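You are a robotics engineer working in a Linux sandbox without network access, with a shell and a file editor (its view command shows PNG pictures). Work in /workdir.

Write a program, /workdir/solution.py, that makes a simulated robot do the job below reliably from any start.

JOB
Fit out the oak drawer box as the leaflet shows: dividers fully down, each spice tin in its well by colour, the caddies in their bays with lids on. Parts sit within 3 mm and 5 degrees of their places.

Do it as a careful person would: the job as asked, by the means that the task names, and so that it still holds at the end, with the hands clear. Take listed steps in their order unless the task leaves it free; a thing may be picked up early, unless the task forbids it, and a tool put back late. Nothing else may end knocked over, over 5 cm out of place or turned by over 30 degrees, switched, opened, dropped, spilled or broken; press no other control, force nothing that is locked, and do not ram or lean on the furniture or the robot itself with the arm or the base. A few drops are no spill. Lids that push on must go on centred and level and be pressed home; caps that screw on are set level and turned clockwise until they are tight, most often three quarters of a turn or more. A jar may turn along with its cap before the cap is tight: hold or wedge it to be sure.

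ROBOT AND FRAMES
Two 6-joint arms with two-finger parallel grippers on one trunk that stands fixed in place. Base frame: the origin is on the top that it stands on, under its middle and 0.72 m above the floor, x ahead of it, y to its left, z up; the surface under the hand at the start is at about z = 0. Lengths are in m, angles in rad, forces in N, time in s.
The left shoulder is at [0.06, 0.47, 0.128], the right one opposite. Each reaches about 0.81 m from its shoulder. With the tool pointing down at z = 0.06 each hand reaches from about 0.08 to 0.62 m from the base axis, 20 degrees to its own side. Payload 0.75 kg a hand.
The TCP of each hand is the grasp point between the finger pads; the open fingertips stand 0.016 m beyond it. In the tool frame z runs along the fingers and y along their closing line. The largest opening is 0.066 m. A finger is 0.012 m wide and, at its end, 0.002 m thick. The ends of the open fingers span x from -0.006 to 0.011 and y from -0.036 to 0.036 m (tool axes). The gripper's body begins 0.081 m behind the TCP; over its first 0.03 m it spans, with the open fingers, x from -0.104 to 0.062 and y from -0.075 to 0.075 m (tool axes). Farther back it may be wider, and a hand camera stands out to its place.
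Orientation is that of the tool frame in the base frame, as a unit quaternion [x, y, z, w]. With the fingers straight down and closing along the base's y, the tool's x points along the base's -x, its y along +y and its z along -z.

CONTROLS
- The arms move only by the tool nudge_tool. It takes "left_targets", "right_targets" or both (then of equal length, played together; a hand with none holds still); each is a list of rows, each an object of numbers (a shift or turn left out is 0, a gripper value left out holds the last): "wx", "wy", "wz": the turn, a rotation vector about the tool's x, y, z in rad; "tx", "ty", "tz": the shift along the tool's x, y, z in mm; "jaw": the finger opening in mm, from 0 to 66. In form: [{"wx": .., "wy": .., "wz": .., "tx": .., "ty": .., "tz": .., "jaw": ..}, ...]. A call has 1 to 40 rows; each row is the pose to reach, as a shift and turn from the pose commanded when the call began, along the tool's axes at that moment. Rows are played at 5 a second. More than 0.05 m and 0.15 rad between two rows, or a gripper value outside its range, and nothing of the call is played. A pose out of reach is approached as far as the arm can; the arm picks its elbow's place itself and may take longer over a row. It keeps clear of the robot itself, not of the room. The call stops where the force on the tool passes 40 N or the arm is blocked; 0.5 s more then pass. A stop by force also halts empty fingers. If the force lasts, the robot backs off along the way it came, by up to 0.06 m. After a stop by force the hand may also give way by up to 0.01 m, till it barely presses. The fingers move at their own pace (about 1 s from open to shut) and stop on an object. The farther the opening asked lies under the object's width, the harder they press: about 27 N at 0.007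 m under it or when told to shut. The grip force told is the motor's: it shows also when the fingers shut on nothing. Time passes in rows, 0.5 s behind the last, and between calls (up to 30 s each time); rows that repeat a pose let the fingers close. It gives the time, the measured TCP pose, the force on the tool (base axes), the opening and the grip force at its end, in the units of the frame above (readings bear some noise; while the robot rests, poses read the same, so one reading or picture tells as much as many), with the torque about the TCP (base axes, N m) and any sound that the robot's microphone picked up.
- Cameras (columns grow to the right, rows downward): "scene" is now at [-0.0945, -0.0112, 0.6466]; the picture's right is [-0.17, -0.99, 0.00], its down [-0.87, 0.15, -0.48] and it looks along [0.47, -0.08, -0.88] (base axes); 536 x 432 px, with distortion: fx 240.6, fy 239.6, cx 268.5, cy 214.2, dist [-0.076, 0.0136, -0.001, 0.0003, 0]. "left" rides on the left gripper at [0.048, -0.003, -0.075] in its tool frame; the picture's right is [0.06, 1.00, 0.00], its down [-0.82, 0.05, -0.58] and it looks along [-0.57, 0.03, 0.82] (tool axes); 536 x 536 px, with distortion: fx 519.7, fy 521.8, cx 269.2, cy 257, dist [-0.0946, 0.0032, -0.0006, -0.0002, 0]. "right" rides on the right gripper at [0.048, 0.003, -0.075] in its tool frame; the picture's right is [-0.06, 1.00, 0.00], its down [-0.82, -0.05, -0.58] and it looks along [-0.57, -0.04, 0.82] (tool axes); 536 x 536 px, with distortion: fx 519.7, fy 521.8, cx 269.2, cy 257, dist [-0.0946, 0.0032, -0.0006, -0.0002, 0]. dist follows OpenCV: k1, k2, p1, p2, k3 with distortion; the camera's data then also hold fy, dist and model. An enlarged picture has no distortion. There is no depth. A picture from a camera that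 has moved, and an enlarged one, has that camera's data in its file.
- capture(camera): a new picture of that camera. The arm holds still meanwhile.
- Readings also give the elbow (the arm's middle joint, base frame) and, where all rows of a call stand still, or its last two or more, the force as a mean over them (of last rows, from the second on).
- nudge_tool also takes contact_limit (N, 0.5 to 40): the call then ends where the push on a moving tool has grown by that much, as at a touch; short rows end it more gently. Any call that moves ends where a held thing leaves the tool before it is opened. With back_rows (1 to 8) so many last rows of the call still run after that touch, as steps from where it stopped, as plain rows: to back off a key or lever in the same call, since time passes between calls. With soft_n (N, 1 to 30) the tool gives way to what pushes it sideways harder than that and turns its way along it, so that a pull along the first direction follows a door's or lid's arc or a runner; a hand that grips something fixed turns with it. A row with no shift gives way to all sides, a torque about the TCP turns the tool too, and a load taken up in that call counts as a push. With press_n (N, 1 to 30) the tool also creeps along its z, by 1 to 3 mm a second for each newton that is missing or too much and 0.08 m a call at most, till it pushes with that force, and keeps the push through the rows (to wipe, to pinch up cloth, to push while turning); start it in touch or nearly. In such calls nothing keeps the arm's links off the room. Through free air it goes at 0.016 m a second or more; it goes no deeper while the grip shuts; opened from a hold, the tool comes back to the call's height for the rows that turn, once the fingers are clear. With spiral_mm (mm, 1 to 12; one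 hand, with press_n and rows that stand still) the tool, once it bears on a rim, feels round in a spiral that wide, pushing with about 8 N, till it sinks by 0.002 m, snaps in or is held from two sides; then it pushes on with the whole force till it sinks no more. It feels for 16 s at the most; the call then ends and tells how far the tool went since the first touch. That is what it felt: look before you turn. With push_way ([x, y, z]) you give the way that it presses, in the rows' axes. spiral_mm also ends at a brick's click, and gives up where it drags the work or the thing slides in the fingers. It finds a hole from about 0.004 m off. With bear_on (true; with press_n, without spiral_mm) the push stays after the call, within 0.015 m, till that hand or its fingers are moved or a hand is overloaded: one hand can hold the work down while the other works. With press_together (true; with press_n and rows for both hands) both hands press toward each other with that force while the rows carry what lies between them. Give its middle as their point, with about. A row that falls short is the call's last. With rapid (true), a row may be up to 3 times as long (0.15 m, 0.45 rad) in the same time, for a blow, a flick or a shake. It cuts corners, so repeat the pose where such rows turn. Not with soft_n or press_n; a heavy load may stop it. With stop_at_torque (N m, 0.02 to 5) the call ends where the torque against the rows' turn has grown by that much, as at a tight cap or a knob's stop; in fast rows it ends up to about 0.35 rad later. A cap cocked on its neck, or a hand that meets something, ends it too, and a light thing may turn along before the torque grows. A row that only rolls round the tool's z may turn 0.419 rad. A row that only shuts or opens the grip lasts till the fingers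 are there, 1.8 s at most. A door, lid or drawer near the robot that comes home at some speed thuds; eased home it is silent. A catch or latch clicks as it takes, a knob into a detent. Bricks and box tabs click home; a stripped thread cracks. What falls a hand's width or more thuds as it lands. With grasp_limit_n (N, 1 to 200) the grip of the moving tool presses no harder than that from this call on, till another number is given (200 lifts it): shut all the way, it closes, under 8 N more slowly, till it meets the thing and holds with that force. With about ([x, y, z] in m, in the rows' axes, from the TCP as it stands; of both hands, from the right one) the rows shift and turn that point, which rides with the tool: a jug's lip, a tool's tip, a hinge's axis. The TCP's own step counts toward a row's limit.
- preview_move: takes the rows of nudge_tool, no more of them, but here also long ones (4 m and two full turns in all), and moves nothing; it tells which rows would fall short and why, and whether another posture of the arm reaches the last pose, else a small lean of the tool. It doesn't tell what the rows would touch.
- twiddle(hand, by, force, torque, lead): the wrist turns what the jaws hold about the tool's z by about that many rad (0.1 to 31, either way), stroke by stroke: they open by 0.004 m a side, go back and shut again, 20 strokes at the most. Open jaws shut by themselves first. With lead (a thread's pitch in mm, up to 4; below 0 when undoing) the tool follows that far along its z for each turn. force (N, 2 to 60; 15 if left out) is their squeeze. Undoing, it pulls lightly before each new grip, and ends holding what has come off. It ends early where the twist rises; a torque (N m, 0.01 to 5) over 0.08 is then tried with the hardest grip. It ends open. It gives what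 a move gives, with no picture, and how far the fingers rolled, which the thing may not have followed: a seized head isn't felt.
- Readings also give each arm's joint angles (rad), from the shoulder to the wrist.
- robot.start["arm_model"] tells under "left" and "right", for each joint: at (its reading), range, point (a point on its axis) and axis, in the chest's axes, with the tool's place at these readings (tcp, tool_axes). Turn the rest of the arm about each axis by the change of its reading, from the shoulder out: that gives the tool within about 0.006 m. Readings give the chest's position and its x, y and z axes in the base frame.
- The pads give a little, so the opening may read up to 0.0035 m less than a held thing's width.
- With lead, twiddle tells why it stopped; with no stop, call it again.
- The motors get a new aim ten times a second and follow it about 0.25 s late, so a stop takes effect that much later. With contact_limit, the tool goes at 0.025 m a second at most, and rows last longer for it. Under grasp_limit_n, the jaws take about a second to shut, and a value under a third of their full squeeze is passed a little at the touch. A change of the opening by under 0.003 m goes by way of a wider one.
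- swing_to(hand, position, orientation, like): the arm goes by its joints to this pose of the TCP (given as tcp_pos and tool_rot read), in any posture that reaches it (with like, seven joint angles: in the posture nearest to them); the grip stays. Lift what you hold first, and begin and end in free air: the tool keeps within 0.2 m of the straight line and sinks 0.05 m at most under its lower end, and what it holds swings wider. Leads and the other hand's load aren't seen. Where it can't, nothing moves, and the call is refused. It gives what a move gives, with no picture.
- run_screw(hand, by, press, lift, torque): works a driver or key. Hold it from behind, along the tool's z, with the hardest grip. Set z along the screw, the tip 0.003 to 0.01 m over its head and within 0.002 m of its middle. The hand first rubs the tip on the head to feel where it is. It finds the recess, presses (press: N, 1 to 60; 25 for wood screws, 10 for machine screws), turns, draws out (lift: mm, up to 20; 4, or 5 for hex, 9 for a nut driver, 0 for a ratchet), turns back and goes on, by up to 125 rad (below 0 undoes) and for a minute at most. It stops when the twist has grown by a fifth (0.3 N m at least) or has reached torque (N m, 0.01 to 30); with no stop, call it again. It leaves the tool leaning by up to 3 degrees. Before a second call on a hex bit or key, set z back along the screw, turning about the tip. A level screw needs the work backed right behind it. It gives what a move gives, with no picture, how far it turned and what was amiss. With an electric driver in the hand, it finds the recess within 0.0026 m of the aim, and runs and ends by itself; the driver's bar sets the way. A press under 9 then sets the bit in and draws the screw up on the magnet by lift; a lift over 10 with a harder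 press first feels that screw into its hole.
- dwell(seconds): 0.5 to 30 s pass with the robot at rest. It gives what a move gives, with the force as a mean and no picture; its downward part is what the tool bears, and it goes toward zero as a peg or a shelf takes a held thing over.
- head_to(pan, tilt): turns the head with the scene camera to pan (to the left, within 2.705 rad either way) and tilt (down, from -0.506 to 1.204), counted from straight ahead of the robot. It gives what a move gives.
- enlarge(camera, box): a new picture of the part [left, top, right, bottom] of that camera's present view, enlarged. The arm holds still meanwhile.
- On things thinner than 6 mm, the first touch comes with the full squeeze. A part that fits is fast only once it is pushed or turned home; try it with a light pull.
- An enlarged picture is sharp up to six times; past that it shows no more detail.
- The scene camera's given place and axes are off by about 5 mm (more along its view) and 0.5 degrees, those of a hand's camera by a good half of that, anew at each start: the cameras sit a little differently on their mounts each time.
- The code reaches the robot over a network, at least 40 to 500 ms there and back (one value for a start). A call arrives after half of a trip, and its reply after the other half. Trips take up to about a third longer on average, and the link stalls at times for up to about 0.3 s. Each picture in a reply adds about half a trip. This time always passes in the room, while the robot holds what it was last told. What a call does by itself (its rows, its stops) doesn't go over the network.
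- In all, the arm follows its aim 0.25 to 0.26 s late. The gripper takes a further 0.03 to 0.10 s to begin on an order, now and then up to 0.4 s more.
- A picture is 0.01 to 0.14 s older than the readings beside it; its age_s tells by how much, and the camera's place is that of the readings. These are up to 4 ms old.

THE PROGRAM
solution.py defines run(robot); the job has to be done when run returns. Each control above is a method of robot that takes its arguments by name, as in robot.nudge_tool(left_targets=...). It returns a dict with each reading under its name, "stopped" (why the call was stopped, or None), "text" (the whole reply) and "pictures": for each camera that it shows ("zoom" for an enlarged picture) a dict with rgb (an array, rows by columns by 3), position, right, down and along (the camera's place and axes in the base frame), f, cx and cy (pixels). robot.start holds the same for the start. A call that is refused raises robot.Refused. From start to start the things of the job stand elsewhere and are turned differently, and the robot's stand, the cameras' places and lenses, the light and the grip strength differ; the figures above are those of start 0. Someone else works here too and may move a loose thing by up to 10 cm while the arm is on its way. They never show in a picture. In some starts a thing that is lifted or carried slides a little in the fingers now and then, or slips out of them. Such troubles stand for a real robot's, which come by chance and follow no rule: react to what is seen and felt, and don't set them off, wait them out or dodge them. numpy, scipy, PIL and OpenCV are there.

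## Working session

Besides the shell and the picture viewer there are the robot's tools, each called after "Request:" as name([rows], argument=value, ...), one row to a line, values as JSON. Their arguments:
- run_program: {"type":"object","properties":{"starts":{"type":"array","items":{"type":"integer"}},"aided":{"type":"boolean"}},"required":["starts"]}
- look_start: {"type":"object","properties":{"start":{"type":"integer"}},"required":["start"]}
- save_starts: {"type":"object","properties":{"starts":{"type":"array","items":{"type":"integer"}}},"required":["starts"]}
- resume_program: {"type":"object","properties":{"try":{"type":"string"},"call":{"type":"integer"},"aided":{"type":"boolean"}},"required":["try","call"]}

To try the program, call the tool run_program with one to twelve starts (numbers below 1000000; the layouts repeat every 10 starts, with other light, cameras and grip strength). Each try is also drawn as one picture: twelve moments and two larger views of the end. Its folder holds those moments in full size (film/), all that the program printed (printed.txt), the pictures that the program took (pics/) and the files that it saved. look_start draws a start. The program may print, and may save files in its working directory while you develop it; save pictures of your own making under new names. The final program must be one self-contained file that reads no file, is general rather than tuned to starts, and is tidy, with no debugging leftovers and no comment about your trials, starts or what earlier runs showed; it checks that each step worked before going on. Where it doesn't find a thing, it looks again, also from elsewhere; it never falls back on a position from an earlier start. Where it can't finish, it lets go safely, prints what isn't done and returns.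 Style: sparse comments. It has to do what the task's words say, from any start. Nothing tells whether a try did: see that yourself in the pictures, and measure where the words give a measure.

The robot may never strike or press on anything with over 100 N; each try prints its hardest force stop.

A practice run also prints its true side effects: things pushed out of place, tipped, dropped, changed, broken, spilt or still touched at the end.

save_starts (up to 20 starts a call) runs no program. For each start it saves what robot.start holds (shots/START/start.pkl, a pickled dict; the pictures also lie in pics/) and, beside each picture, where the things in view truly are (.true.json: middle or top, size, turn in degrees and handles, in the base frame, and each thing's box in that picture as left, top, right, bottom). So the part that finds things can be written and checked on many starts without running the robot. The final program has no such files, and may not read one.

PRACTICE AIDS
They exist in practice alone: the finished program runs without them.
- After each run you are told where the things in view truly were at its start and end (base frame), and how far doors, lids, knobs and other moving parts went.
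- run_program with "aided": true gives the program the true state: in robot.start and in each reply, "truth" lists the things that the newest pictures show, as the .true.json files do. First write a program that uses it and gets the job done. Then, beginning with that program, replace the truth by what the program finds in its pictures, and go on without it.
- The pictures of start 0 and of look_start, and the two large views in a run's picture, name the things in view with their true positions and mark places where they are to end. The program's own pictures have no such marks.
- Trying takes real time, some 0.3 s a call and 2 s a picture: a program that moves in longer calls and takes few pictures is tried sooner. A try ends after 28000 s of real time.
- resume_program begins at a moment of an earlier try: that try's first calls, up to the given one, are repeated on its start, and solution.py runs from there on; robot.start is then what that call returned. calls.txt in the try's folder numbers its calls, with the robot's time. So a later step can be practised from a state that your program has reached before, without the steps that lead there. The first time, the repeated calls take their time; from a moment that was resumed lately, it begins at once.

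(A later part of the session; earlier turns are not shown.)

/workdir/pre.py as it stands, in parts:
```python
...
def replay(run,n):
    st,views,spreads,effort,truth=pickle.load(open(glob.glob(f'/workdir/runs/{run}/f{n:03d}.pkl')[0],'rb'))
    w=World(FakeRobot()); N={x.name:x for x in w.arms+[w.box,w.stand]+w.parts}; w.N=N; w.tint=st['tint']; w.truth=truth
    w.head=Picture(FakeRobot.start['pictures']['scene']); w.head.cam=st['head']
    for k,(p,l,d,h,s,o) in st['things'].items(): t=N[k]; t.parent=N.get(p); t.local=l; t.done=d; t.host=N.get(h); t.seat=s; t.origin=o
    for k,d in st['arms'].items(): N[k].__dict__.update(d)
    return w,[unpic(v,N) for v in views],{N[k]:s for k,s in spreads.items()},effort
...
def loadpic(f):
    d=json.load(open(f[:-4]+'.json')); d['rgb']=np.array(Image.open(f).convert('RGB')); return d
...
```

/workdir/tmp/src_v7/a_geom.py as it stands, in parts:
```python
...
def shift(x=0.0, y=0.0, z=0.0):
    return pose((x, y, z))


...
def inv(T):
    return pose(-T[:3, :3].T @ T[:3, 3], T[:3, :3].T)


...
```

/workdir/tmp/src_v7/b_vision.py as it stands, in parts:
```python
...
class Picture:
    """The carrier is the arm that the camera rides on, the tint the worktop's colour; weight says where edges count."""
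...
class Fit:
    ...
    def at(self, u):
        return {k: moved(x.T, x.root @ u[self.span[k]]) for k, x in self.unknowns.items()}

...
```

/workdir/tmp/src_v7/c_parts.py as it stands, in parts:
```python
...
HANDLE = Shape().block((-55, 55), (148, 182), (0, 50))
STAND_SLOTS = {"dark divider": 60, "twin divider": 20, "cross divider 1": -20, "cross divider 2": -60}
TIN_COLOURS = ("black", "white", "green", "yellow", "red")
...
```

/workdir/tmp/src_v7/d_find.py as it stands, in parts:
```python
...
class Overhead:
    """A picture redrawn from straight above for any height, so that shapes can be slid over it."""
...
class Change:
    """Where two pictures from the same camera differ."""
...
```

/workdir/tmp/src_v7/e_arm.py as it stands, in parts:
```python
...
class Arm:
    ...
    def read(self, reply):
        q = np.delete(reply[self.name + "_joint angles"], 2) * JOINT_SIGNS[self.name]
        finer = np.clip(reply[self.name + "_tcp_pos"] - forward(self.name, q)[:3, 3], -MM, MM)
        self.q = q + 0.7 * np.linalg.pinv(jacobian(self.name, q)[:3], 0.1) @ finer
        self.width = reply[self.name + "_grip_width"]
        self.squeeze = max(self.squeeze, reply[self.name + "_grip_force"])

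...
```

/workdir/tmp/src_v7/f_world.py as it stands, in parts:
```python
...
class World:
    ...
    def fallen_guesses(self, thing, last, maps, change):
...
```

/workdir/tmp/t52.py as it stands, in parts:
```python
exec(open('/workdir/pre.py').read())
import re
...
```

```bash
cd /workdir && cat src/a_geom.py src/b_vision.py
```

```text
import copy
import math
from collections import namedtuple

import cv2
import numpy as np
from scipy.spatial import ConvexHull

MM = 0.001
DEG = math.pi / 180


# ---------------------------------------------------------------- poses

def rot(v):
    return cv2.Rodrigues(np.asarray(v, float))[0]


def rotvec(R):
    w = np.array([R[2, 1] - R[1, 2], R[0, 2] - R[2, 0], R[1, 0] - R[0, 1]]) / 2
    s, c = np.linalg.norm(w), (R[0, 0] + R[1, 1] + R[2, 2] - 1) / 2
    if c < -0.9:
        return cv2.Rodrigues(np.ascontiguousarray(R[:3, :3]))[0].ravel()
    return w if s < 1e-12 else w * math.atan2(s, c) / s


def pose(p=(0, 0, 0), R=None):
    T = np.eye(4)
    T[:3, 3] = p
    if R is not None:
        T[:3, :3] = R
    return T


def shift(x=0.0, y=0.0, z=0.0):
    return pose((x, y, z))


def turn(axis, a):
    i, j = (axis + 1) % 3, (axis + 2) % 3
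    T = np.eye(4)
    T[i, i] = T[j, j] = math.cos(a)
    T[j, i] = math.sin(a)
    T[i, j] = -T[j, i]
    return T


def rx(a):
    return turn(0, a)


def ry(a):
    return turn(1, a)


def rz(a):
    return turn(2, a)


def inv(T):
    return pose(-T[:3, :3].T @ T[:3, 3], T[:3, :3].T)


def apply(T, P):
    return np.asarray(P) @ T[:3, :3].T + T[:3, 3]


def moved(T, d):
    """T shifted by d[:3] and turned about its own origin by d[3:], both in its parent's axes."""
    return pose(T[:3, 3] + d[:3], rot(d[3:]) @ T[:3, :3])


def gap(A, B):
    """The d for which moved(B, d) is A."""
    return np.r_[A[:3, 3] - B[:3, 3], rotvec(A[:3, :3] @ B[:3, :3].T)]


def apart(A, B):
    d = gap(A, B)
    return np.linalg.norm(d[:3]), np.linalg.norm(d[3:])


def yaw_of(T):
    return math.atan2(T[1, 0] - T[0, 1], T[0, 0] + T[1, 1])


def wrap(a, period=2 * math.pi):
    return (a + period / 2) % period - period / 2


def from_quat(q):
    q = np.asarray(q, float) / np.linalg.norm(q)
    s = np.linalg.norm(q[:3])
    return rot(q[:3] / max(s, 1e-12) * 2 * math.atan2(s, q[3]))


def to_quat(T):
    v = rotvec(T[:3, :3])
    a = np.linalg.norm(v)
    return [float(x) for x in np.r_[v / max(a, 1e-12) * math.sin(a / 2), math.cos(a / 2)]]


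# ---------------------------------------------------------------- arm kinematics

UPPER, UPPER_LEAN, FORE, HAND = 0.30585, 0.19595, 0.3, 0.1998
Q_LOW = np.array([-3.05, -1.81, 0.30, -3.05, 0.0, -3.05])
Q_HIGH = np.array([3.05, 1.22, 3.10, 3.05, 2.19, 3.05])
SHOULDER = {"left": np.array([0.06, 0.47, 0.128]), "right": np.array([0.06, -0.47, 0.128])}


def links(side, q):
    """Frames at the shoulder, elbow, wrist (before and after its bend) and TCP."""
    a = pose(SHOULDER[side]) @ rz(q[0]) @ ry(q[1] + UPPER_LEAN)
    b = a @ shift(z=UPPER) @ ry(q[2] - UPPER_LEAN)
    c = b @ shift(z=FORE) @ rz(q[3])
    d = c @ ry(q[4])
    return a, b, c, d, d @ shift(z=HAND) @ rz(q[5])


def forward(side, q):
    return links(side, q)[-1]


def jacobian(side, q):
    a, b, c, d, e = links(side, q)
    axes = np.array([(0, 0, 1), a[:3, 1], b[:3, 1], c[:3, 2], c[:3, 1], d[:3, 2]])
    at = np.array([T[:3, 3] for T in (a, a, b, c, c, c)])
    return np.r_[np.cross(axes, e[:3, 3] - at).T, axes.T]


def inverse(side, T):
    """Joint angles (elbow up) for a TCP pose, or None if it is out of reach."""
    w = T[:3, 3] - HAND * T[:3, 2] - SHOULDER[side]
    r = math.hypot(w[0], w[1])
    c = (r * r + w[2] ** 2 - UPPER ** 2 - FORE ** 2) / (2 * UPPER * FORE)
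    if abs(c) >= 1:
        return None
    bend = math.acos(c)
    lean = math.atan2(r, w[2]) - math.atan2(FORE * math.sin(bend), UPPER + FORE * c)
    waist = math.atan2(w[1], w[0])
    R = (rz(waist) @ ry(lean + bend))[:3, :3].T @ T[:3, :3]
    return np.array([waist, lean - UPPER_LEAN, bend + UPPER_LEAN, math.atan2(R[1, 2], R[0, 2]),
                     math.acos(min(1.0, max(-1.0, R[2, 2]))), math.atan2(R[2, 1], -R[2, 0])])


# ---------------------------------------------------------------- pictures and shapes

class Picture:
    """The carrier is the arm that the camera rides on, the tint the worktop's colour; weight says where edges count."""

    def __init__(self, data, carrier=None):
        self.rgb = np.ascontiguousarray(data["rgb"], np.uint8)
        self.height, self.width = self.rgb.shape[:2]
        u, _, v = np.linalg.svd(np.c_[data["right"], data["down"], data["along"]])
        self.cam = pose(data["position"], u @ v)
        self.focal = np.array([data["f"], data.get("fy", data["f"])], float)
        self.centre = np.array([data["cx"], data["cy"]], float) - 0.5
        self.dist = np.asarray(data.get("dist", np.zeros(5)), float)
        self.log = np.log(cv2.GaussianBlur(self.rgb.astype(np.float32), (0, 0), 0.7) + 14)
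        self.carrier, self.tint = carrier, np.median(self.log[::3, ::3].reshape(-1, 3), 0)
        self.weight = np.ones(self.rgb.shape[:2], np.float32)

    def project(self, P):
        """Pixels of points in the camera's frame; points it cannot see land far outside."""
        z = np.maximum(P[..., 2], 1e-3)
        x, y = P[..., 0] / z, P[..., 1] / z
        if self.dist.any():
            k1, k2, p1, p2, _ = self.dist
            x, y = np.clip(x, -9, 9), np.clip(y, -9, 9)
            r = np.minimum(x * x + y * y, 3.0)
            k = 1 + r * (k1 + k2 * r)
            x, y = x * k + 2 * p1 * x * y + p2 * (r + 2 * x * x), y * k + p1 * (r + 2 * y * y) + 2 * p2 * x * y
        return np.stack([x, y], -1) * self.focal + self.centre

    def rays(self, uv):
        K = np.array([[self.focal[0], 0, self.centre[0]], [0, self.focal[1], self.centre[1]], [0, 0, 1]])
        xy = cv2.undistortPoints(np.asarray(uv, float).reshape(-1, 1, 2), K, self.dist)[:, 0]
        return np.c_[xy, np.ones(len(xy))]

    def inside(self, uv, margin=4):
        return ((uv[..., 0] > margin) & (uv[..., 0] < self.width - 1 - margin)
                & (uv[..., 1] > margin) & (uv[..., 1] < self.height - 1 - margin))


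def enlarged(robot, camera, wide, points):
    """A new picture of the part of a camera's wide view that holds the points (camera's frame)."""
    uv = wide.project(points)
    frame = np.array([wide.width, wide.height], float)
    size = frame * np.clip((np.ptp(uv, axis=0) / frame).max(), 1 / 6, 0.98)
    low = np.clip((uv.min(0) + uv.max(0) - size) / 2, 0, frame - size - 1e-3)
    return Picture(robot.enlarge(camera=camera, box=np.r_[low, low + size].tolist())["pictures"]["zoom"], wide.carrier)


def sample(image, uv):
    uv = np.asarray(uv, np.float32)
    flat = uv.reshape(-1, 2)
    grid = np.zeros((-(-len(flat) // 1000) * 1000 or 1000, 2), np.float32)
    grid[:len(flat)] = np.clip(flat, -1e4, 1e4)
    out = cv2.remap(image, grid.reshape(-1, 1000, 2), None, cv2.INTER_LINEAR, borderMode=cv2.BORDER_REPLICATE)
    return out.reshape((-1,) + image.shape[2:])[:len(flat)].reshape(uv.shape[:-1] + image.shape[2:])


class Shape:
    """Solid blocks, wedges and upright rods, and the edges that a camera sees on them. Built in mm."""

    def __init__(self):
        self.blocks, self.wedges, self.rods, self.holes = [], [], [], []
        self.lines, self.rings = [], []
        self._dense = None

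    def block(self, x, y, z, edges=False):
        self.blocks.append(np.array([sorted(x), sorted(y), sorted(z)], float).T * MM)
        if edges:
            self.frame(x, y, z[0]).frame(x, y, z[1]).posts(x, y, z)
        return self

    def wedge(self, corners):
        self.wedges.append(np.unique(ConvexHull(np.array(corners, float) * MM).equations.round(6), axis=0))
        return self

    def rod(self, r, z):
        self.rods.append(np.array([r, z[0], z[1]]) * MM)
        return self

    def hole(self, y, r):
        self.holes.append(np.array([y, r]) * MM)
        return self

    def path(self, *points):
        P = np.array(points, float) * MM
        self.lines += list(zip(P, P[1:]))
        return self

    def frame(self, x, y, z):
        return self.path(*[(x[i], y[j], z) for i, j in ((0, 0), (1, 0), (1, 1), (0, 1), (0, 0))])

    def posts(self, xs, ys, z):
        for x in xs:
            for y in ys:
                self.path((x, y, z[0]), (x, y, z[1]))
        return self

    def ring(self, r, z, y=0.0):
        self.rings.append(np.array([r, y, z]) * MM)
        return self

    def edges(self, eye):
        """Points about 1 mm apart on all edges, their directions, and their edge number plus fraction."""
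        if self._dense is None:
            parts = [self._line(a, b) for a, b in self.lines]
            for r, y, z in self.rings:
                t = np.arange(0.5, round(2 * math.pi * r / MM)) / round(2 * math.pi * r / MM)
                c, s = np.cos(2 * math.pi * t), np.sin(2 * math.pi * t)
                parts.append(np.c_[r * c, y + r * s, z + 0 * t, -s, c, 0 * t, t])
            self._dense = parts
        parts = list(self._dense)
        for r, z0, z1 in self.rods:
            spread = math.acos(min(1.0, r / max(math.hypot(eye[0], eye[1]), 1e-9)))
            for a in math.atan2(eye[1], eye[0]) + np.array([-spread, spread]):
                x, y = r * math.cos(a), r * math.sin(a)
                parts.append(self._line(np.array([x, y, z0]), np.array([x, y, z1])))
        E = np.concatenate(parts)
        return E[:, :3], E[:, 3:6], E[:, 6] + np.repeat(np.arange(len(parts)), [len(p) for p in parts])

    @staticmethod
    def _line(a, b):
        length = np.linalg.norm(b - a)
        n = max(1, round(length / MM))
        t = np.arange(0.5, n) / n
        return np.c_[a + t[:, None] * (b - a), np.tile((b - a) / length, (n, 1)), t]

    def hides(self, eye, P, grow=-0.15 * MM):
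        """Which of the sight lines from eye to the points pass through the solid."""
        d = P - eye
        d = np.where(np.abs(d) < 1e-9, 1e-9, d)
        hidden = np.zeros(len(P), bool)
        for lo, hi in self.blocks:
            a, b = (lo - grow - eye) / d, (hi + grow - eye) / d
            t0, t1 = np.maximum(np.minimum(a, b).max(1), 0), np.minimum(np.maximum(a, b).min(1), 1)
            hit = t0 < t1
            for y, r in self.holes:
                ends = [np.hypot(eye[0] + t * d[:, 0], eye[1] + t * d[:, 1] - y) for t in (t0, t1)]
                hit &= np.maximum(*ends) > r - grow
            hidden |= hit
        for planes in self.wedges:
            rate = d @ planes[:, :3].T + 1e-12
            t = (grow - planes[:, 3] - planes[:, :3] @ eye) / rate
            hidden |= np.where(rate < 0, t, 0).max(1, initial=0) < np.where(rate > 0, t, 1).min(1, initial=1)
        for r, z0, z1 in self.rods:
            a, b = (z0 - grow - eye[2]) / d[:, 2], (z1 + grow - eye[2]) / d[:, 2]
            t0, t1 = np.maximum(np.minimum(a, b), 0), np.minimum(np.maximum(a, b), 1)
            t = np.clip(-(d[:, :2] @ eye[:2]) / (d[:, :2] ** 2).sum(1), t0, t1)
            hidden |= (t0 < t1) & (np.hypot(eye[0] + t * d[:, 0], eye[1] + t * d[:, 1]) < r + grow)
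        return hidden

    def distance(self, P):
        """Distance of points from the solid, below zero inside it."""
        out = np.full(len(P), 9.0)
        for lo, hi in self.blocks:
            e = np.maximum(lo - P, P - hi)
            d = np.linalg.norm(np.maximum(e, 0), axis=1) + np.minimum(e.max(1), 0)
            for y, r in self.holes:
                d = np.maximum(d, r - np.hypot(P[:, 0], P[:, 1] - y))
            out = np.minimum(out, d)
        for planes in self.wedges:
            out = np.minimum(out, (P @ planes[:, :3].T + planes[:, 3]).max(1))
        for r, z0, z1 in self.rods:
            e = np.c_[np.hypot(P[:, 0], P[:, 1]) - r, np.maximum(z0 - P[:, 2], P[:, 2] - z1)]
            out = np.minimum(out, np.linalg.norm(np.maximum(e, 0), axis=1) + np.minimum(e.max(1), 0))
        return out


def corners(shape, T, margin=0.0):
    P = shape.edges(np.ones(3))[0]
    lo, hi = np.minimum(P.min(0), 0) - margin, P.max(0) + margin
    return apply(T, [(x, y, z) for z in (lo[2], hi[2]) for x in (lo[0], hi[0]) for y in (lo[1], hi[1])])


def unhidden(P, solids):
    """Which points of the camera's frame lie behind none of the (shape, pose, growth) solids."""
    free = np.ones(len(P), bool)
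    for shape, T, grow in solids:
        back = inv(T)
        free[free] = ~shape.hides(back[:3, 3], apply(back, P[free]), grow)
    return free


def visible_edges(picture, shape, T, solids, spacing):
    """Edge points of a shape at pose T in the camera's frame, about `spacing` pixels apart."""
    P, along, tag = shape.edges(inv(T)[:3, 3])
    C = apply(T, P)
    uv = picture.project(C)
    keep = np.flatnonzero(picture.inside(uv) & (C[:, 2] > 0.02))
    step = picture.project(apply(T, P[keep] + along[keep] * MM)) - uv[keep]
    length = np.maximum(np.linalg.norm(step, axis=1), 1e-9)
    pick = np.flatnonzero(np.diff(np.floor(np.cumsum(length) / spacing + 0.5), prepend=0) > 0)
    pick = pick[unhidden(C[keep[pick]], solids)]
    return P[keep[pick]], uv[keep[pick]], step[pick] / length[pick, None], tag[keep[pick]]


def edge_table(picture, uv, tangent, reach):
    """For each point and each pixel across its edge: where the nearest picture edge is, and how plain."""
    normal = np.c_[-tangent[:, 1], tangent[:, 0]]
    s = np.arange(-reach - 3, reach + 4)
    line = uv[:, None] + normal[:, None] * s[None, :, None]
    strips = [sample(picture.log, line + tangent[:, None] * k) for k in (-4.5, -2.7, -0.9, 0.9, 2.7, 4.5)]
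    a, b = [(p[:, 2:] - p[:, :-2]) / 3 for p in (sum(strips[:3]), sum(strips[3:]))]
    a, b = [g + 1.5 * (g - g.mean(-1, keepdims=True)) for g in (a, b)]
    g = np.sqrt(np.maximum((a * b).mean(-1), 0)) * picture.inside(line[:, 1:-1], 2)
    left, mid, right = g[:, :-2], g[:, 1:-1], g[:, 2:]
    floor = max(0.012, 2.0 * float(np.median(np.sqrt(((a - b) ** 2).mean(-1)))) / 2)
    nearby = cv2.dilate(mid, np.ones((1, 7), np.uint8))
    peak = (mid > left) & (mid >= right) & (mid > floor) & (mid > 0.35 * nearby)
    at = s[2:-2] + 0.5 * (left - right) / np.minimum(left - 2 * mid + right, -1e-9)
    plain = peak * (mid - floor) / (np.abs(mid - floor) + 0.05) * sample(picture.weight, line[:, 2:-2])
    n = peak.shape[1]
    index = np.arange(n)
    before = np.maximum.accumulate(np.where(peak, index, -9 * n), 1)
    after = np.minimum.accumulate(np.where(peak, index, 9 * n)[:, ::-1], 1)[:, ::-1]
    rows = np.arange(len(uv))[:, None]
    pull = [plain[rows, np.clip(k, 0, n - 1)] * (np.abs(k) < n) / (1.0 + (index - k) ** 2) for k in (before, after)]
    near = np.clip(np.where(pull[0] >= pull[1], before, after), 0, n - 1)
    return normal, np.where(peak, at, 0)[rows, near], plain[rows, near]


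class Unknown:
    """A pose with a Gaussian prior on the d of moved(): six deviations or a covariance."""

    def __init__(self, T, spread):
        self.T = T
        spread = np.asarray(spread, float)
        w, V = np.linalg.eigh(spread if spread.ndim == 2 else np.diag(spread ** 2))
        self.root = V[:, w > 1e-13] * np.sqrt(w[w > 1e-13])


class Fit:
    """Finds the unknown poses that lay the shapes' edges on the pictures' edges.

    views holds (picture, layout); layout(poses) gives for every solid in the picture
    (name, shape, pose in the camera's frame, growth). Solids without a name only hide others.
    """

    POINT_WEIGHT = 0.5

    def __init__(self, unknowns, views):
        self.unknowns, self.views = unknowns, views
        ends = np.cumsum([0] + [x.root.shape[1] for x in unknowns.values()])
        self.span = {k: slice(a, b) for k, a, b in zip(unknowns, ends, ends[1:])}
        self.size = ends[-1]
        self.rng = np.random.default_rng(0)

    def at(self, u):
        return {k: moved(x.T, x.root @ u[self.span[k]]) for k, x in self.unknowns.items()}

    def linearise(self, u, spacing, reach=None):
        """Edge points at u, how they move across their edges with u, and the picture edges near them."""
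        step = 1e-3
        states = [self.at(u)] + [self.at(u + step * e) for e in np.eye(self.size)]
        groups = []
        for number, (picture, layout) in enumerate(self.views):
            layouts = [layout(s) for s in states]
            solids = [item[1:] for item in layouts[0]]
            found = []
            for i, (name, shape, T, _) in enumerate(layouts[0]):
                if name is None or all(np.array_equal(other[i][2], T) for other in layouts[1:]):
                    continue
                P, uv, tangent, tag = visible_edges(picture, shape, T, solids, spacing)
                if len(P):
                    flow = np.stack([picture.project(apply(other[i][2], P)) - uv for other in layouts[1:]], 1)
                    J = (flow[..., 1] * tangent[:, :1] - flow[..., 0] * tangent[:, 1:]) / step
                    found.append((uv, tangent, J, np.full(len(P), name, object), tag, np.full(len(P), number)))
            if found:
                groups.append((picture, [np.concatenate(x) for x in zip(*found)]))
        if not groups:
            return False
        self.uv, _, self.J, self.names, self.tags, self.view = [
            np.concatenate(x) for x in zip(*[g[1] for g in groups])]
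        self.reach = reach or int(np.clip(3 * np.percentile(np.linalg.norm(self.J, axis=1), 90), 8, 110))
        self.normal, self.edge_at, self.plain = [
            np.concatenate(x) for x in zip(*[edge_table(p, g[0], g[1], self.reach) for p, g in groups])]
        self.origin = u
        return True

    def match(self, U, width):
        d = (U - self.origin) @ self.J.T
        k = np.clip(np.rint(d).astype(int) + self.reach + 1, 0, self.edge_at.shape[1] - 1)
        k += np.arange(len(self.J)) * self.edge_at.shape[1]
        miss = self.edge_at.ravel()[k] - d
        return miss, self.plain.ravel()[k], 1 / (1 + (miss / width) ** 2)

    def descend(self, U, widths):
        pairs = (self.J[:, :, None] * self.J[:, None, :]).reshape(len(self.J), -1)
        for width in widths:
            miss, plain, close = self.match(U, width)
            w = 2 * self.POINT_WEIGHT * plain * close ** 2 / width ** 2
            self.curvature = (w @ pairs).reshape(-1, self.size, self.size) + np.eye(self.size)
            U = U + np.linalg.solve(self.curvature, ((w * miss) @ self.J - U)[..., None])[..., 0]
        _, plain, close = self.match(U, widths[-1])
        return U, self.POINT_WEIGHT * (plain * close).sum(1) - 0.5 * (U ** 2).sum(1)

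    def search(self, around, scatter, count, keep):
        """The best distinct minima that are found from many random beginnings."""
        if not self.linearise(around, 12):
            return []
        U = around + self.rng.normal(size=(count * 8, self.size)) * scatter * self.rng.uniform(0.3, 1.3, (count * 8, 1))
        wide = max(2.5, self.reach / 12)
        _, plain, close = self.match(U, wide)
        U = np.r_[around[None], U[np.argsort(-(plain * close).sum(1))[:count]]]
        U, score = self.descend(U, np.geomspace(1.5 * wide, 1.5, 8))
        best = []
        for u in U[np.argsort(-score)]:
            if all(np.percentile(np.abs(self.J @ (u - b)), 95) > 3 for b in best):
                best.append(u)
                if len(best) == keep:
                    break
        return best

    def polish(self, u, widths):
        if not self.linearise(u, 8, 8):
            return u, -np.inf
        U, score = self.descend(u[None], widths)
        return U[0], score[0]

    def shake(self, u):
        """Looks for a better minimum along the directions that few edges pin down."""
        if not self.linearise(u, 8, 16):
            return u
        self.descend(u[None], (1.2,))
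        w, V = np.linalg.eigh(self.curvature[0])
        steps = [k * V[:, i] / math.sqrt(w[i]) for i in range(self.size) for k in (-2.5, -1.2, 1.2, 2.5) if w[i] < 6]
        steps += list(2 * (self.rng.normal(size=(40, self.size)) / np.sqrt(w)) @ V.T)
        U, score = self.descend(u + np.array([0 * u] + steps), (2.5, 2, 1.5, 1.2, 1.2))
        return U[score.argmax()]

    def solve(self, effort=1):
        """Sets poses, covariance and per-point agreement; False if nothing is in view."""
        seeds = [np.zeros(self.size)]
        if effort:
            seeds = self.search(seeds[0], 1.0, 60 * effort, 3)
        if effort > 1:
            seeds = [v for u in seeds for v in self.search(u, 0.5, 60, 2)]
        if not seeds:
            return False
        u = max((self.polish(u, (3, 2, 1.5, 1.2)) for u in seeds), key=lambda x: x[1])[0]
        self.u, self.score = self.polish(self.shake(u) if effort > 1 else u, (1.5, 1.2, 1.0, 1.0))
        if not np.isfinite(self.score):
            return False
        self.poses = self.at(self.u)
        cov = np.linalg.inv(self.curvature[0])
        self.cov = {k: x.root @ cov[self.span[k], self.span[k]] @ x.root.T for k, x in self.unknowns.items()}
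        miss, plain, close = [x[0] for x in self.match(self.u[None], 1.0)]
        self.agrees, self.merit = (np.abs(miss) < 1.6) & (plain > 0.1), plain * close
        return True

    def quality(self, name):
        """Mean plainness and closeness of a shape's edges."""
        return float(self.merit[self.names == name].sum() / max(1, (self.names == name).sum()))

    def support(self, name=None, view=None):
        """How many edge points should show, and the share of them that do."""
        pick = np.ones(len(self.J), bool)
        if name is not None:
            pick &= self.names == name
        if view is not None:
            pick &= self.view == view
        return int(pick.sum()), float(self.agrees[pick].mean()) if pick.any() else 0.0
```

```bash
cd /workdir && export OMP_NUM_THREADS=1 && cat dev.py | head -30 && cat p2.sh && cat > tmp/t60.py <<'E'
exec(open('/workdir/pre.py').read())
import resource,time,faulthandler; faulthandler.enable()
run='028_start119'
w,views,spreads,eff=replay(run,22)
w21,_,_,_=replay(run,21)
d=w.N['dark divider']
P=lambda n:Picture(loadpic(glob.glob(f'/workdir/runs/{run}/pics/{n:03d}_*.png')[0]))
z=P(77); w.head_fix=views[0].cam@inv(z.cam)
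def fixed(n):
    p=P(n); p.cam=w.head_fix@p.cam; p.tint=w.tint; return p
maps=[Overhead(fixed(n)) for n in (74,75,76)]
T=w21.N['dark divider'].at(); print(T[:3,3])
ch=Change(fixed(58),fixed(78))
for dx in range(4):
    last=shift(0.003*dx,0,0.125)@T
    t=time.time()
    g=w.fallen_guesses(d,last,maps,ch)
    print(len(g),time.time()-t,resource.getrusage(0).ru_maxrss/1e3,[np.round(x[:3,3],3) for x in g[:2]])
E
python tmp/t60.py; free -m; nproc
```

```text
import pickle, json, time, sys, glob
import numpy as np, cv2
sys.path.insert(0,"/workdir"); from mont import mont
np.set_printoptions(precision=2,suppress=True,linewidth=200)
def draw(pic,items,scale=1,spacing=3):
    im=cv2.resize(pic.rgb,None,fx=scale,fy=scale,interpolation=cv2.INTER_CUBIC)
    solids=[i[1:] for i in items]
    for name,shape,T,g in items:
        if name is None: continue
        P,uv,t,tag=visible_edges(pic,shape,T,solids,spacing)
        for p in np.rint((uv+.5)*scale-.5).astype(int): im[p[1],p[0]]=(0,255,255)
    return im
def drawfit(f,view,scale=1):
    pic=f.views[view][0]
    im=cv2.resize(pic.rgb,None,fx=scale,fy=scale,interpolation=cv2.INTER_CUBIC)
    uv=f.uv+f.normal*(f.J@(f.u-f.origin))[:,None]
    for p,ok in zip(uv[f.view==view],f.agrees[f.view==view]):
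        cv2.circle(im,tuple(np.rint((p+.5)*scale-.5).astype(int).tolist()),1,(0,255,0) if ok else (255,0,255),-1)
    return im
def text(im,s,y=14):
    cv2.putText(im,s,(3,y),0,.5,(0,0,0),3); cv2.putText(im,s,(3,y),0,.5,(255,255,0),1); return im
def point_at(shape,tags,eye):
    k=np.floor(tags).astype(int); t=tags-k; out=np.zeros((len(k),3)); nl=len(shape.lines); nr=len(shape.rings)
    if nl:
        L=np.array(shape.lines); m=k<nl; out[m]=L[k[m],0]+t[m,None]*(L[k[m],1]-L[k[m],0])
    for i,(r,y,z) in enumerate(shape.rings):
        m=k==nl+i; out[m]=np.c_[r*np.cos(2*np.pi*t[m]),y+r*np.sin(2*np.pi*t[m]),z+0*t[m]]
    for i,(r,z0,z1) in enumerate(shape.rods):
        sp=math.acos(min(1,r/math.hypot(*eye[:2])))
        for j,a in enumerate(math.atan2(eye[1],eye[0])+np.array([-sp,sp])):
#!/bin/sh
cd /workdir; (python $1 0 > tmp/o1.txt 2>&1 & python $1 1 > tmp/o2.txt 2>&1; wait); cat tmp/o1.txt tmp/o2.txt | sort -n -s
[0.36 0.19 0.01]
9 8.990664005279541 718.2 [array([0.36, 0.17, 0.04]), array([0.36, 0.19, 0.02])]
9 9.158737182617188 719.32 [array([0.36, 0.17, 0.04]), array([0.36, 0.19, 0.02])]
9 8.808007001876831 719.32 [array([0.36, 0.17, 0.04]), array([0.37, 0.19, 0.02])]
9 8.646069049835205 719.32 [array([0.36, 0.17, 0.04]), array([0.37, 0.19, 0.02])]
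               total        used        free      shared  buff/cache   available
Mem:            3984         385        3488          13         337        3599
Swap:              0           0           0
1
```

View /workdir/runs/028_start119/film.png

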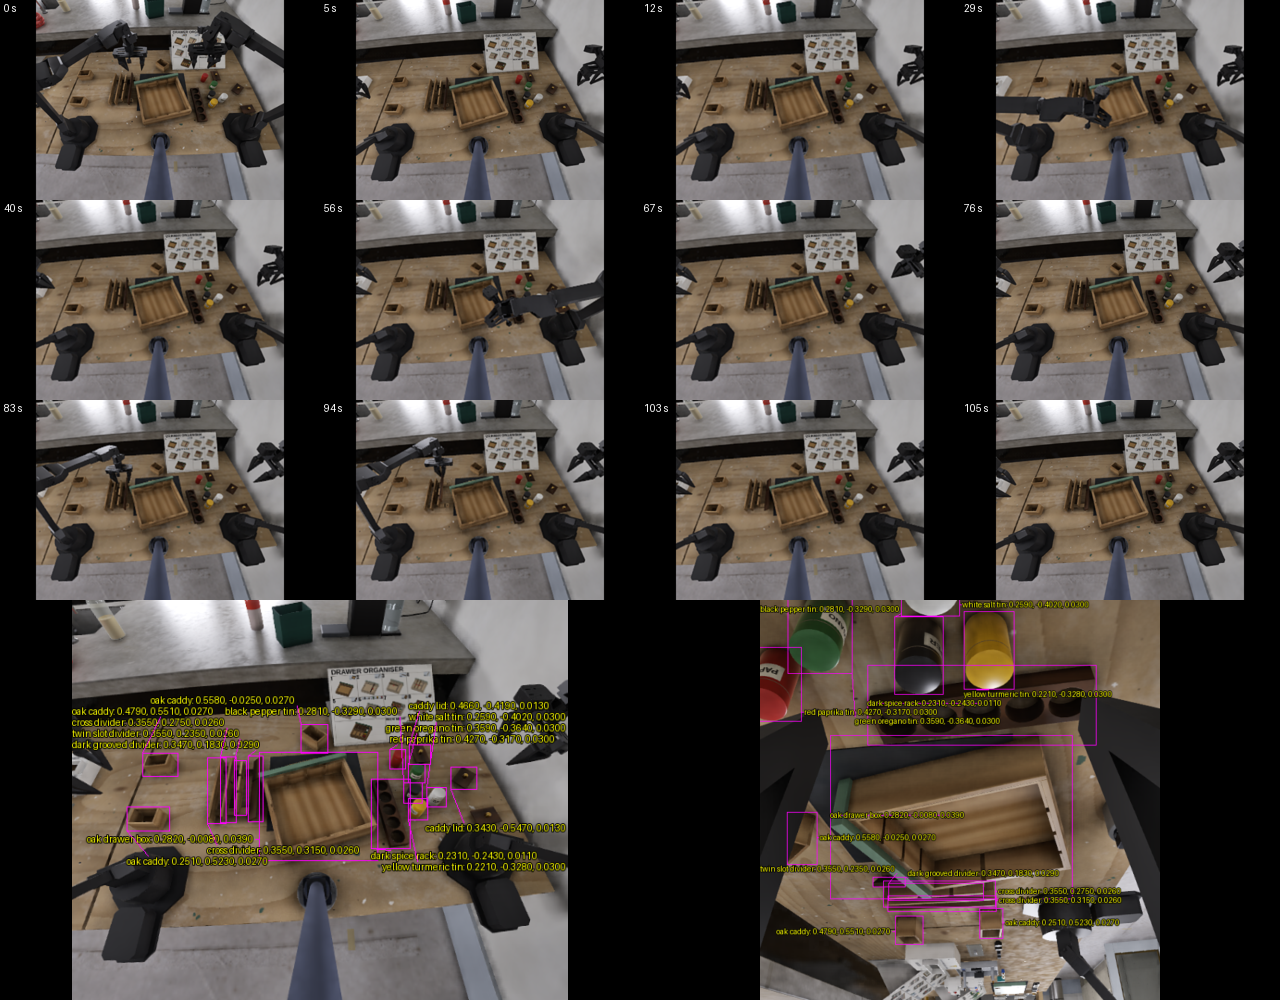

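```bash
cd /workdir; cat src/e_arm.py; for s in 91 112; do ./lg.sh 028_start$s 0 999 "PLAN|TROUBLE|REFRESH|WAYS|CHECK|SHORT|STOPPED" 170; done
```

```text
# ---------------------------------------------------------------- the arms

DOWN = ry(math.pi)
OPEN = 66 * MM
JOINT_SIGNS = {"left": np.array([-1, 1, 1, -1, 1, -1]), "right": np.ones(6)}
JOINT_ERROR = np.array([0.015, 0.015, 0.015, 0.04, 0.04, 0.04])
BASE_ERROR = np.array([6, 5, 2]) * MM


class Trouble(Exception):
    """A step did not work."""


class Lost(Trouble):
    """The part is not where it was thought to be."""


class Dropped(Lost):
    """The part has left the fingers."""


class Stuck(Lost):
    """There is no way to grip the part as it seems to lie."""


def weight_torque(side, q):
    a, b, _, d, _ = links(side, q)
    masses = [(0.79, a, 0.21, 2), (0.73, b, 0.184, 3), (0.715, d, 0.1, 5)]
    axes = [(1, a, a[:3, 1]), (2, b, b[:3, 1]), (3, d, b[:3, 2]), (4, d, d[:3, 1])]
    torque = np.zeros(6)
    for kg, T, z, joints in masses:
        for j, pivot, axis in axes[:joints - 1]:
            arm = T[:3, 3] + z * T[:3, 2] - pivot[:3, 3]
            torque[j] += 9.81 * kg * (axis[0] * arm[1] - axis[1] * arm[0])
    return torque


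def arm_solids(side, H, q, jaw):
    upper, fore = links(side, q)[:2]
    fingers = [(FINGERS[k], H @ shift(y=k * jaw / 2)) for k in (-1, 1)]
    return fingers + [(PALM, H), (LENS, H), (FOREARM, fore), (UPPER_ARM, upper)]


def homeward(arm, H, distance):
    way = (SHOULDER[arm.name] - H[:3, 3])[:2]
    return shift(*way / np.linalg.norm(way) * distance) @ H


class Arm:
    """Moves one arm against its joints' friction and learns how its true pose differs from the readings."""

    def __init__(self, robot, side):
        self.robot, self.name, self.outward = robot, side, np.sign(SHOULDER[side][1])
        self.camera, self.wide = HAND_CAMERA[side], Picture(robot.start["pictures"][side], self)
        rng = np.random.default_rng(0)
        self.waves = rng.normal(size=(12, 6)) * [2.0, 2.0, 1.5, 1.0, 1.0, 1.0]
        self.squeeze = 15.0
        self.side_limit = 0.65  # how far to its side the room is known to be free
        self.read(robot.start)
        self.error = np.zeros(self.error_model(self.q).shape[1])
        self.error_cov = np.eye(len(self.error))
        self.slack = np.zeros(6)
        self.shoulder_drag = np.zeros(3)
        self.command, self.jaw = forward(side, self.q), OPEN

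    def read(self, reply):
        q = np.delete(reply[self.name + "_joint angles"], 2) * JOINT_SIGNS[self.name]
        finer = np.clip(reply[self.name + "_tcp_pos"] - forward(self.name, q)[:3, 3], -MM, MM)
        self.q = q + 0.7 * np.linalg.pinv(jacobian(self.name, q)[:3], 0.1) @ finer
        self.width = reply[self.name + "_grip_width"]
        self.squeeze = max(self.squeeze, reply[self.name + "_grip_force"])

    def error_model(self, q):
        """How joint offsets, sag, a shifted base and a smooth remainder move the TCP."""
        J, phase = jacobian(self.name, q), self.waves @ q
        smooth = np.r_[np.cos(phase), np.sin(phase)] / math.sqrt(len(phase))
        return np.c_[J * JOINT_ERROR, np.eye(6)[:, :3] * BASE_ERROR,
                     (J * weight_torque(self.name, q))[:, 1:5] * [0.0015, 0.002, 0.008, 0.008],
                     np.kron(smooth, np.diag([MM] * 3 + [0.004] * 3))]

    def true_pose(self, q):
        return moved(forward(self.name, q), self.error_model(q) @ self.error + self.slack)

    def at(self, poses=()):
        return poses[self.name] if self.name in poses else self.true_pose(self.q)

    def spread(self):
        A = self.error_model(self.q)
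        return A @ self.error_cov @ A.T + np.diag([0.5 * MM] * 3 + [0.002] * 3) ** 2

    def learn(self, H, cov):
        A, prior = self.error_model(self.q), self.spread()
        gain = self.error_cov @ A.T @ np.linalg.inv(prior)
        seen = gap(H, forward(self.name, self.q))
        self.error = self.error + gain @ (seen - A @ self.error)
        self.error_cov = self.error_cov - gain @ (prior - cov) @ gain.T
        self.slack = seen - A @ self.error

    def rough_joints(self, H):
        q = inverse(self.name, shift(*-self.error[6:9] * BASE_ERROR) @ H)
        return None if q is None else q - self.error[:6] * JOINT_ERROR

    def joints(self, H):
        """The joint readings at which the TCP truly is at H, or None."""
        q = self.rough_joints(H)
        for _ in range(3):
            if q is not None:
                q = inverse(self.name, moved(H, -self.error_model(q) @ self.error - self.slack))
        return q if q is not None and (q > Q_LOW).all() and (q < Q_HIGH).all() else None

    def solids(self, poses=()):
        return arm_solids(self.name, self.at(poses), self.q, self.width)

    def picture(self, points=None):
        """A picture from the hand, enlarged if points are given. Its camera data refine the joint readings."""
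        if points is None:
            picture = Picture(self.robot.capture(camera=self.name)["pictures"][self.name], self)
        else:
            picture = enlarged(self.robot, self.name, self.wide, apply(inv(self.at() @ self.camera), points))
        q = inverse(self.name, picture.cam @ inv(HAND_CAMERA[self.name]))
        if q is not None and np.abs(q - self.q).max() < 0.03:
            self.q = q
        picture.cam = self.at() @ self.camera
        return picture

    def lead(self, q, way):
        """How far the command must lie from q for joints that arrive there going the given way."""
        g = weight_torque(self.name, q)
        friction = np.array([2.5, 10 + 1.3 * abs(g[1]), 5.5, 1.8, 3, 2.5])
        lead = 0.001 * (g * [0, 3.4, 1.9, 12, 8, 0] + way * friction)
        lead[1] += self.shoulder_drag[int(way[1])]
        return lead

    def call(self, control, command, **arguments):
        try:
            reply = getattr(self.robot, control)(**arguments)
        except self.robot.Refused as refusal:
            raise Trouble(str(refusal))
        self.read(reply)
        self.command = forward(self.name, self.q) if reply["stopped"] else command
        if reply["stopped"]:
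            raise (Dropped if "left the tool" in reply["stopped"] else Trouble)(reply["stopped"].split(";")[0])
        reached = forward(self.name, self.q + self.lead(self.q, np.zeros(6)))
        if "out of reach" in reply["text"] and apart(reached, command)[0] > 3 * MM:
            self.command = reached
            if apart(reached, command)[0] > 12 * MM:
                raise Trouble(f"the {self.name} arm fell short")

    def swing(self, T):
        like = np.insert(inverse(self.name, T) * JOINT_SIGNS[self.name], 2, 0).tolist()
        self.call("swing_to", T, hand=self.name, position=T[:3, 3].tolist(), orientation=to_quat(T), like=like)

    def play(self, poses, jaws):
        for first in range(0, len(poses), 40):
            rows = []
            for T, jaw in zip(poses[first:first + 40], jaws[first:]):
                D = inv(self.command) @ T
                values = np.r_[rotvec(D[:3, :3]), D[:3, 3] / MM, min(66.0, max(0.0, jaw / MM))].tolist()
                rows.append(dict(zip(("wx", "wy", "wz", "tx", "ty", "tz", "jaw"), values)))
            self.jaw = jaw
            self.call("nudge_tool", T, **{self.name + "_targets": rows})

    def grip(self, jaw, rows=5):
        self.play([self.command] * rows, [jaw] * rows)

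    def follow(self, path, jaw=None, rest=2, anchor=False):
        """Takes the TCP through true poses, one a row, and then stops leaning on the friction.

        Rows are relative, so the command drifts; with anchor, the move ends on an absolute command.
        """
        aims, before, way = [], self.q, np.zeros(6)
        for H in path:
            nearby = (self.joints(homeward(self, H, d)) for d in ((0,) if H is path[-1] else (0, 0.005, 0.012, 0.025)))
            q = next((q for q in nearby if q is not None), None)
            if q is None:
                raise Trouble(f"out of the {self.name} arm's reach")
            moves = np.abs(q - before) > 1e-3
            way, before = np.where(moves, np.sign(q - before), way), np.where(moves, q, before)
            aims.append(forward(self.name, q + self.lead(q, way)))
        at_ease = forward(self.name, q + self.lead(q, 0 * way))
        aims += aims[-1:] * rest + [at_ease] * (rest > 0)
        self.play(aims, [self.jaw if jaw is None else jaw] * len(aims))
        if anchor:
            self.swing(at_ease)
            self.shoulder_drag[int(way[1])] += 0.2 * abs(way[1]) * np.clip(q[1] - self.q[1], -0.006, 0.006)

    def settle(self, H, points, tolerance, tries=2):
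        """Corrects the hand's pose, if possible without moving the stiff shoulder."""
        for _ in range(tries):
            miss = apply(self.at(), points) - apply(H, points)
            q = self.joints(H)
            if q is None or np.abs(miss * (1, 1, 0.6)).max() < tolerance:
                break
            rise = (self.q[1] - q[1]) / np.linalg.solve(jacobian(self.name, q), np.eye(6)[2])[1]
            self.follow([shift(z=rise * (abs(rise) < 1.3 * tolerance)) @ H])
 52 PLAN dark divider L(0,-28,15|10) (360 0 105)180 R(0,46,15|30) cost 4.9 6.8s real 83 robot 91
 61 TROUBLE dark divider Dropped('let go for practice') ['(332 96 124)', '(241 -470 271)']
 80 WAYS dark divider [453, 411, 441, 405] turned 180
 80 REFRESH (365.2 21.3 4.0)(-72.5 -67.1 -72.5) missing [] 
 80 PLAN STROKE left (366 43 24) (120 -9 0)
 87 TROUBLE dark divider Stuck('no way to grip it') ['(240 470 270)', '(240 -470 270)']
 107 WAYS dark divider [451, 412, 437, 411] turned 0
 107 REFRESH (369.7 20.5 4.0)(-72.7 -67.0 -72.7) missing [] 
 107 PLAN STROKE left (371 42 24) (1 14 0)
 112 TROUBLE dark divider Stuck('no way to grip it') ['(241 471 270)', '(240 -470 271)']
 126 WAYS dark divider [461, 419, 445, 417] turned 1
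 126 REFRESH (368.7 24.5 4.0)(-73.2 -66.7 -73.2) missing [] 
 126 PLAN STROKE left (369 46 24) (119 -11 0)
 133 TROUBLE dark divider Stuck('no way to grip it') ['(241 470 270)', '(240 -470 271)']
 150 WAYS dark divider [476, 435, 460, 433] turned 0
 150 REFRESH (378.6 20.6 4.0)(-72.9 -66.9 -72.9) missing [] 
 150 PLAN STROKE left (380 38 24) (1 6 0)
 47 PLAN dark divider L(0,-12,15|-30) cost 4.7 9.0s real 80 robot 80
 57 TROUBLE dark divider Dropped('let go for practice') ['(336 161 127)', '(239 -471 269)']
 76 WAYS dark divider [581, 521, 483, 523] turned 180
 76 REFRESH (353.6 160.6 1.3)(33.1 33.2 -85.2) missing [] 
 76 PLAN STROKE left (354 150 37) (-200 -1 0)
 84 TROUBLE dark divider Stuck('no way to grip it') ['(241 471 270)', '(240 -469 269)']
 101 WAYS dark divider [547, 489, 433, 476] turned 1
 101 REFRESH (348.2 164.0 1.9)(53.1 52.4 -78.8) missing [] 
 101 PLAN STROKE left (348 148 30) (-6 0 0)
 108 TROUBLE dark divider Stuck('no way to grip it') ['(240 471 270)', '(239 -470 270)']
 122 WAYS dark divider [489, 427, 379, 426] turned 6
 122 REFRESH (348.1 165.2 4.0)(69.7 69.0 -69.8) missing [] 
 122 PLAN STROKE left (348 143 24) (120 -1 0)
 128 TROUBLE dark divider Stuck('no way to grip it') ['(240 471 270)', '(239 -470 270)']
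 146 WAYS dark divider [321, 291, 250, 292] turned 177
 146 REFRESH (435.6 163.6 4.0)(74.3 65.9 -74.3) missing [] 
 146 PLAN STROKE left (432 145 24) (119 -14 0)
```

```bash
cd /workdir; cat rows.py; ls runs/028_start91/pics | grep png | tail -75 | tr '\n' ' '; echo; ls runs/028_start112/pics | grep png | tail -75 | tr '\n' ' '; echo;  ls runs/028_start98/pics | grep png | tail -35 | tr '\n' ' '
```

```text
import cv2,numpy as np,glob,sys
def row(run,ns):
    o=[]
    for n in ns:
        im=cv2.imread(glob.glob(f'runs/{run}/pics/{int(n):03d}_*.png')[0]); z=np.zeros((536,536,3),np.uint8); z[:im.shape[0],:im.shape[1]]=im; cv2.putText(z,n,(3,16),0,.6,(0,255,255),2); o.append(z)
    return np.hstack(o)
cv2.imwrite('tmp/a.png',np.vstack([row(sys.argv[1],a.split(',')) for a in sys.argv[2:]]))
045_left.png 049_right.png 053_right.png 056_right.png 062_right.png 066_scene.png 070_left.png 081_zoom.png 082_zoom.png 083_zoom.png 084_zoom.png 085_scene.png 086_zoom.png 088_zoom.png 089_zoom.png 090_zoom.png 092_zoom.png 093_zoom.png 094_zoom.png 096_zoom.png 097_zoom.png 098_zoom.png 100_zoom.png 101_zoom.png 112_zoom.png 113_zoom.png 114_zoom.png 115_zoom.png 116_scene.png 117_zoom.png 118_zoom.png 119_zoom.png 120_zoom.png 122_zoom.png 123_zoom.png 124_zoom.png 125_zoom.png 126_zoom.png 127_zoom.png 129_zoom.png 130_zoom.png 131_zoom.png 132_zoom.png 133_zoom.png 140_zoom.png 141_zoom.png 142_zoom.png 144_zoom.png 145_scene.png 146_zoom.png 147_zoom.png 148_zoom.png 149_zoom.png 151_zoom.png 152_zoom.png 153_zoom.png 154_zoom.png 155_zoom.png 165_zoom.png 166_zoom.png 167_zoom.png 168_zoom.png 169_scene.png 170_zoom.png 171_zoom.png 172_zoom.png 173_zoom.png 174_zoom.png 175_zoom.png 176_zoom.png 178_zoom.png 179_zoom.png 180_zoom.png 181_zoom.png 182_zoom.png 
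031_left.png 034_left.png 040_left.png 044_right.png 048_right.png 051_right.png 057_right.png 059_scene.png 063_left.png 075_zoom.png 076_zoom.png 077_zoom.png 078_zoom.png 079_scene.png 080_zoom.png 082_zoom.png 083_zoom.png 084_zoom.png 086_zoom.png 087_zoom.png 088_zoom.png 090_zoom.png 091_zoom.png 092_zoom.png 094_zoom.png 095_zoom.png 107_zoom.png 108_zoom.png 109_zoom.png 110_zoom.png 111_scene.png 112_zoom.png 113_zoom.png 114_zoom.png 115_zoom.png 117_zoom.png 118_zoom.png 119_zoom.png 120_zoom.png 121_zoom.png 122_zoom.png 124_zoom.png 125_zoom.png 135_zoom.png 136_zoom.png 137_zoom.png 138_zoom.png 139_scene.png 140_zoom.png 141_zoom.png 142_zoom.png 143_zoom.png 145_zoom.png 146_zoom.png 147_zoom.png 148_zoom.png 149_zoom.png 158_zoom.png 159_zoom.png 160_zoom.png 161_zoom.png 162_zoom.png 163_scene.png 164_zoom.png 165_zoom.png 166_zoom.png 167_zoom.png 169_zoom.png 170_zoom.png 171_zoom.png 172_zoom.png 173_zoom.png 174_zoom.png 175_zoom.png 176_zoom.png 
218_zoom.png 221_left.png 222_zoom.png 223_zoom.png 230_zoom.png 231_zoom.png 232_zoom.png 233_scene.png 236_left.png 245_zoom.png 246_zoom.png 247_zoom.png 248_zoom.png 249_scene.png 250_zoom.png 251_zoom.png 252_zoom.png 253_zoom.png 255_zoom.png 256_zoom.png 257_scene.png 260_left.png 261_zoom.png 268_zoom.png 269_zoom.png 270_zoom.png 271_zoom.png 272_zoom.png 273_zoom.png 274_zoom.png 275_zoom.png 276_zoom.png 277_zoom.png 278_zoom.png 279_zoom.png 
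```

```bash
cd /workdir; python rows.py 028_start91 81,112,165 && cp tmp/a.png tmp/a1.png && python rows.py 028_start112 75,135,158 && cp tmp/a.png tmp/a2.png && python rows.py 028_start98 253,260,261 && python -c "
import cv2,numpy as np
cv2.imwrite('tmp/a.png',np.vstack([cv2.imread('tmp/a1.png')[:432],cv2.imread('tmp/a2.png')[:432],cv2.imread('tmp/a.png')]))"
```

```text
(no output)
```

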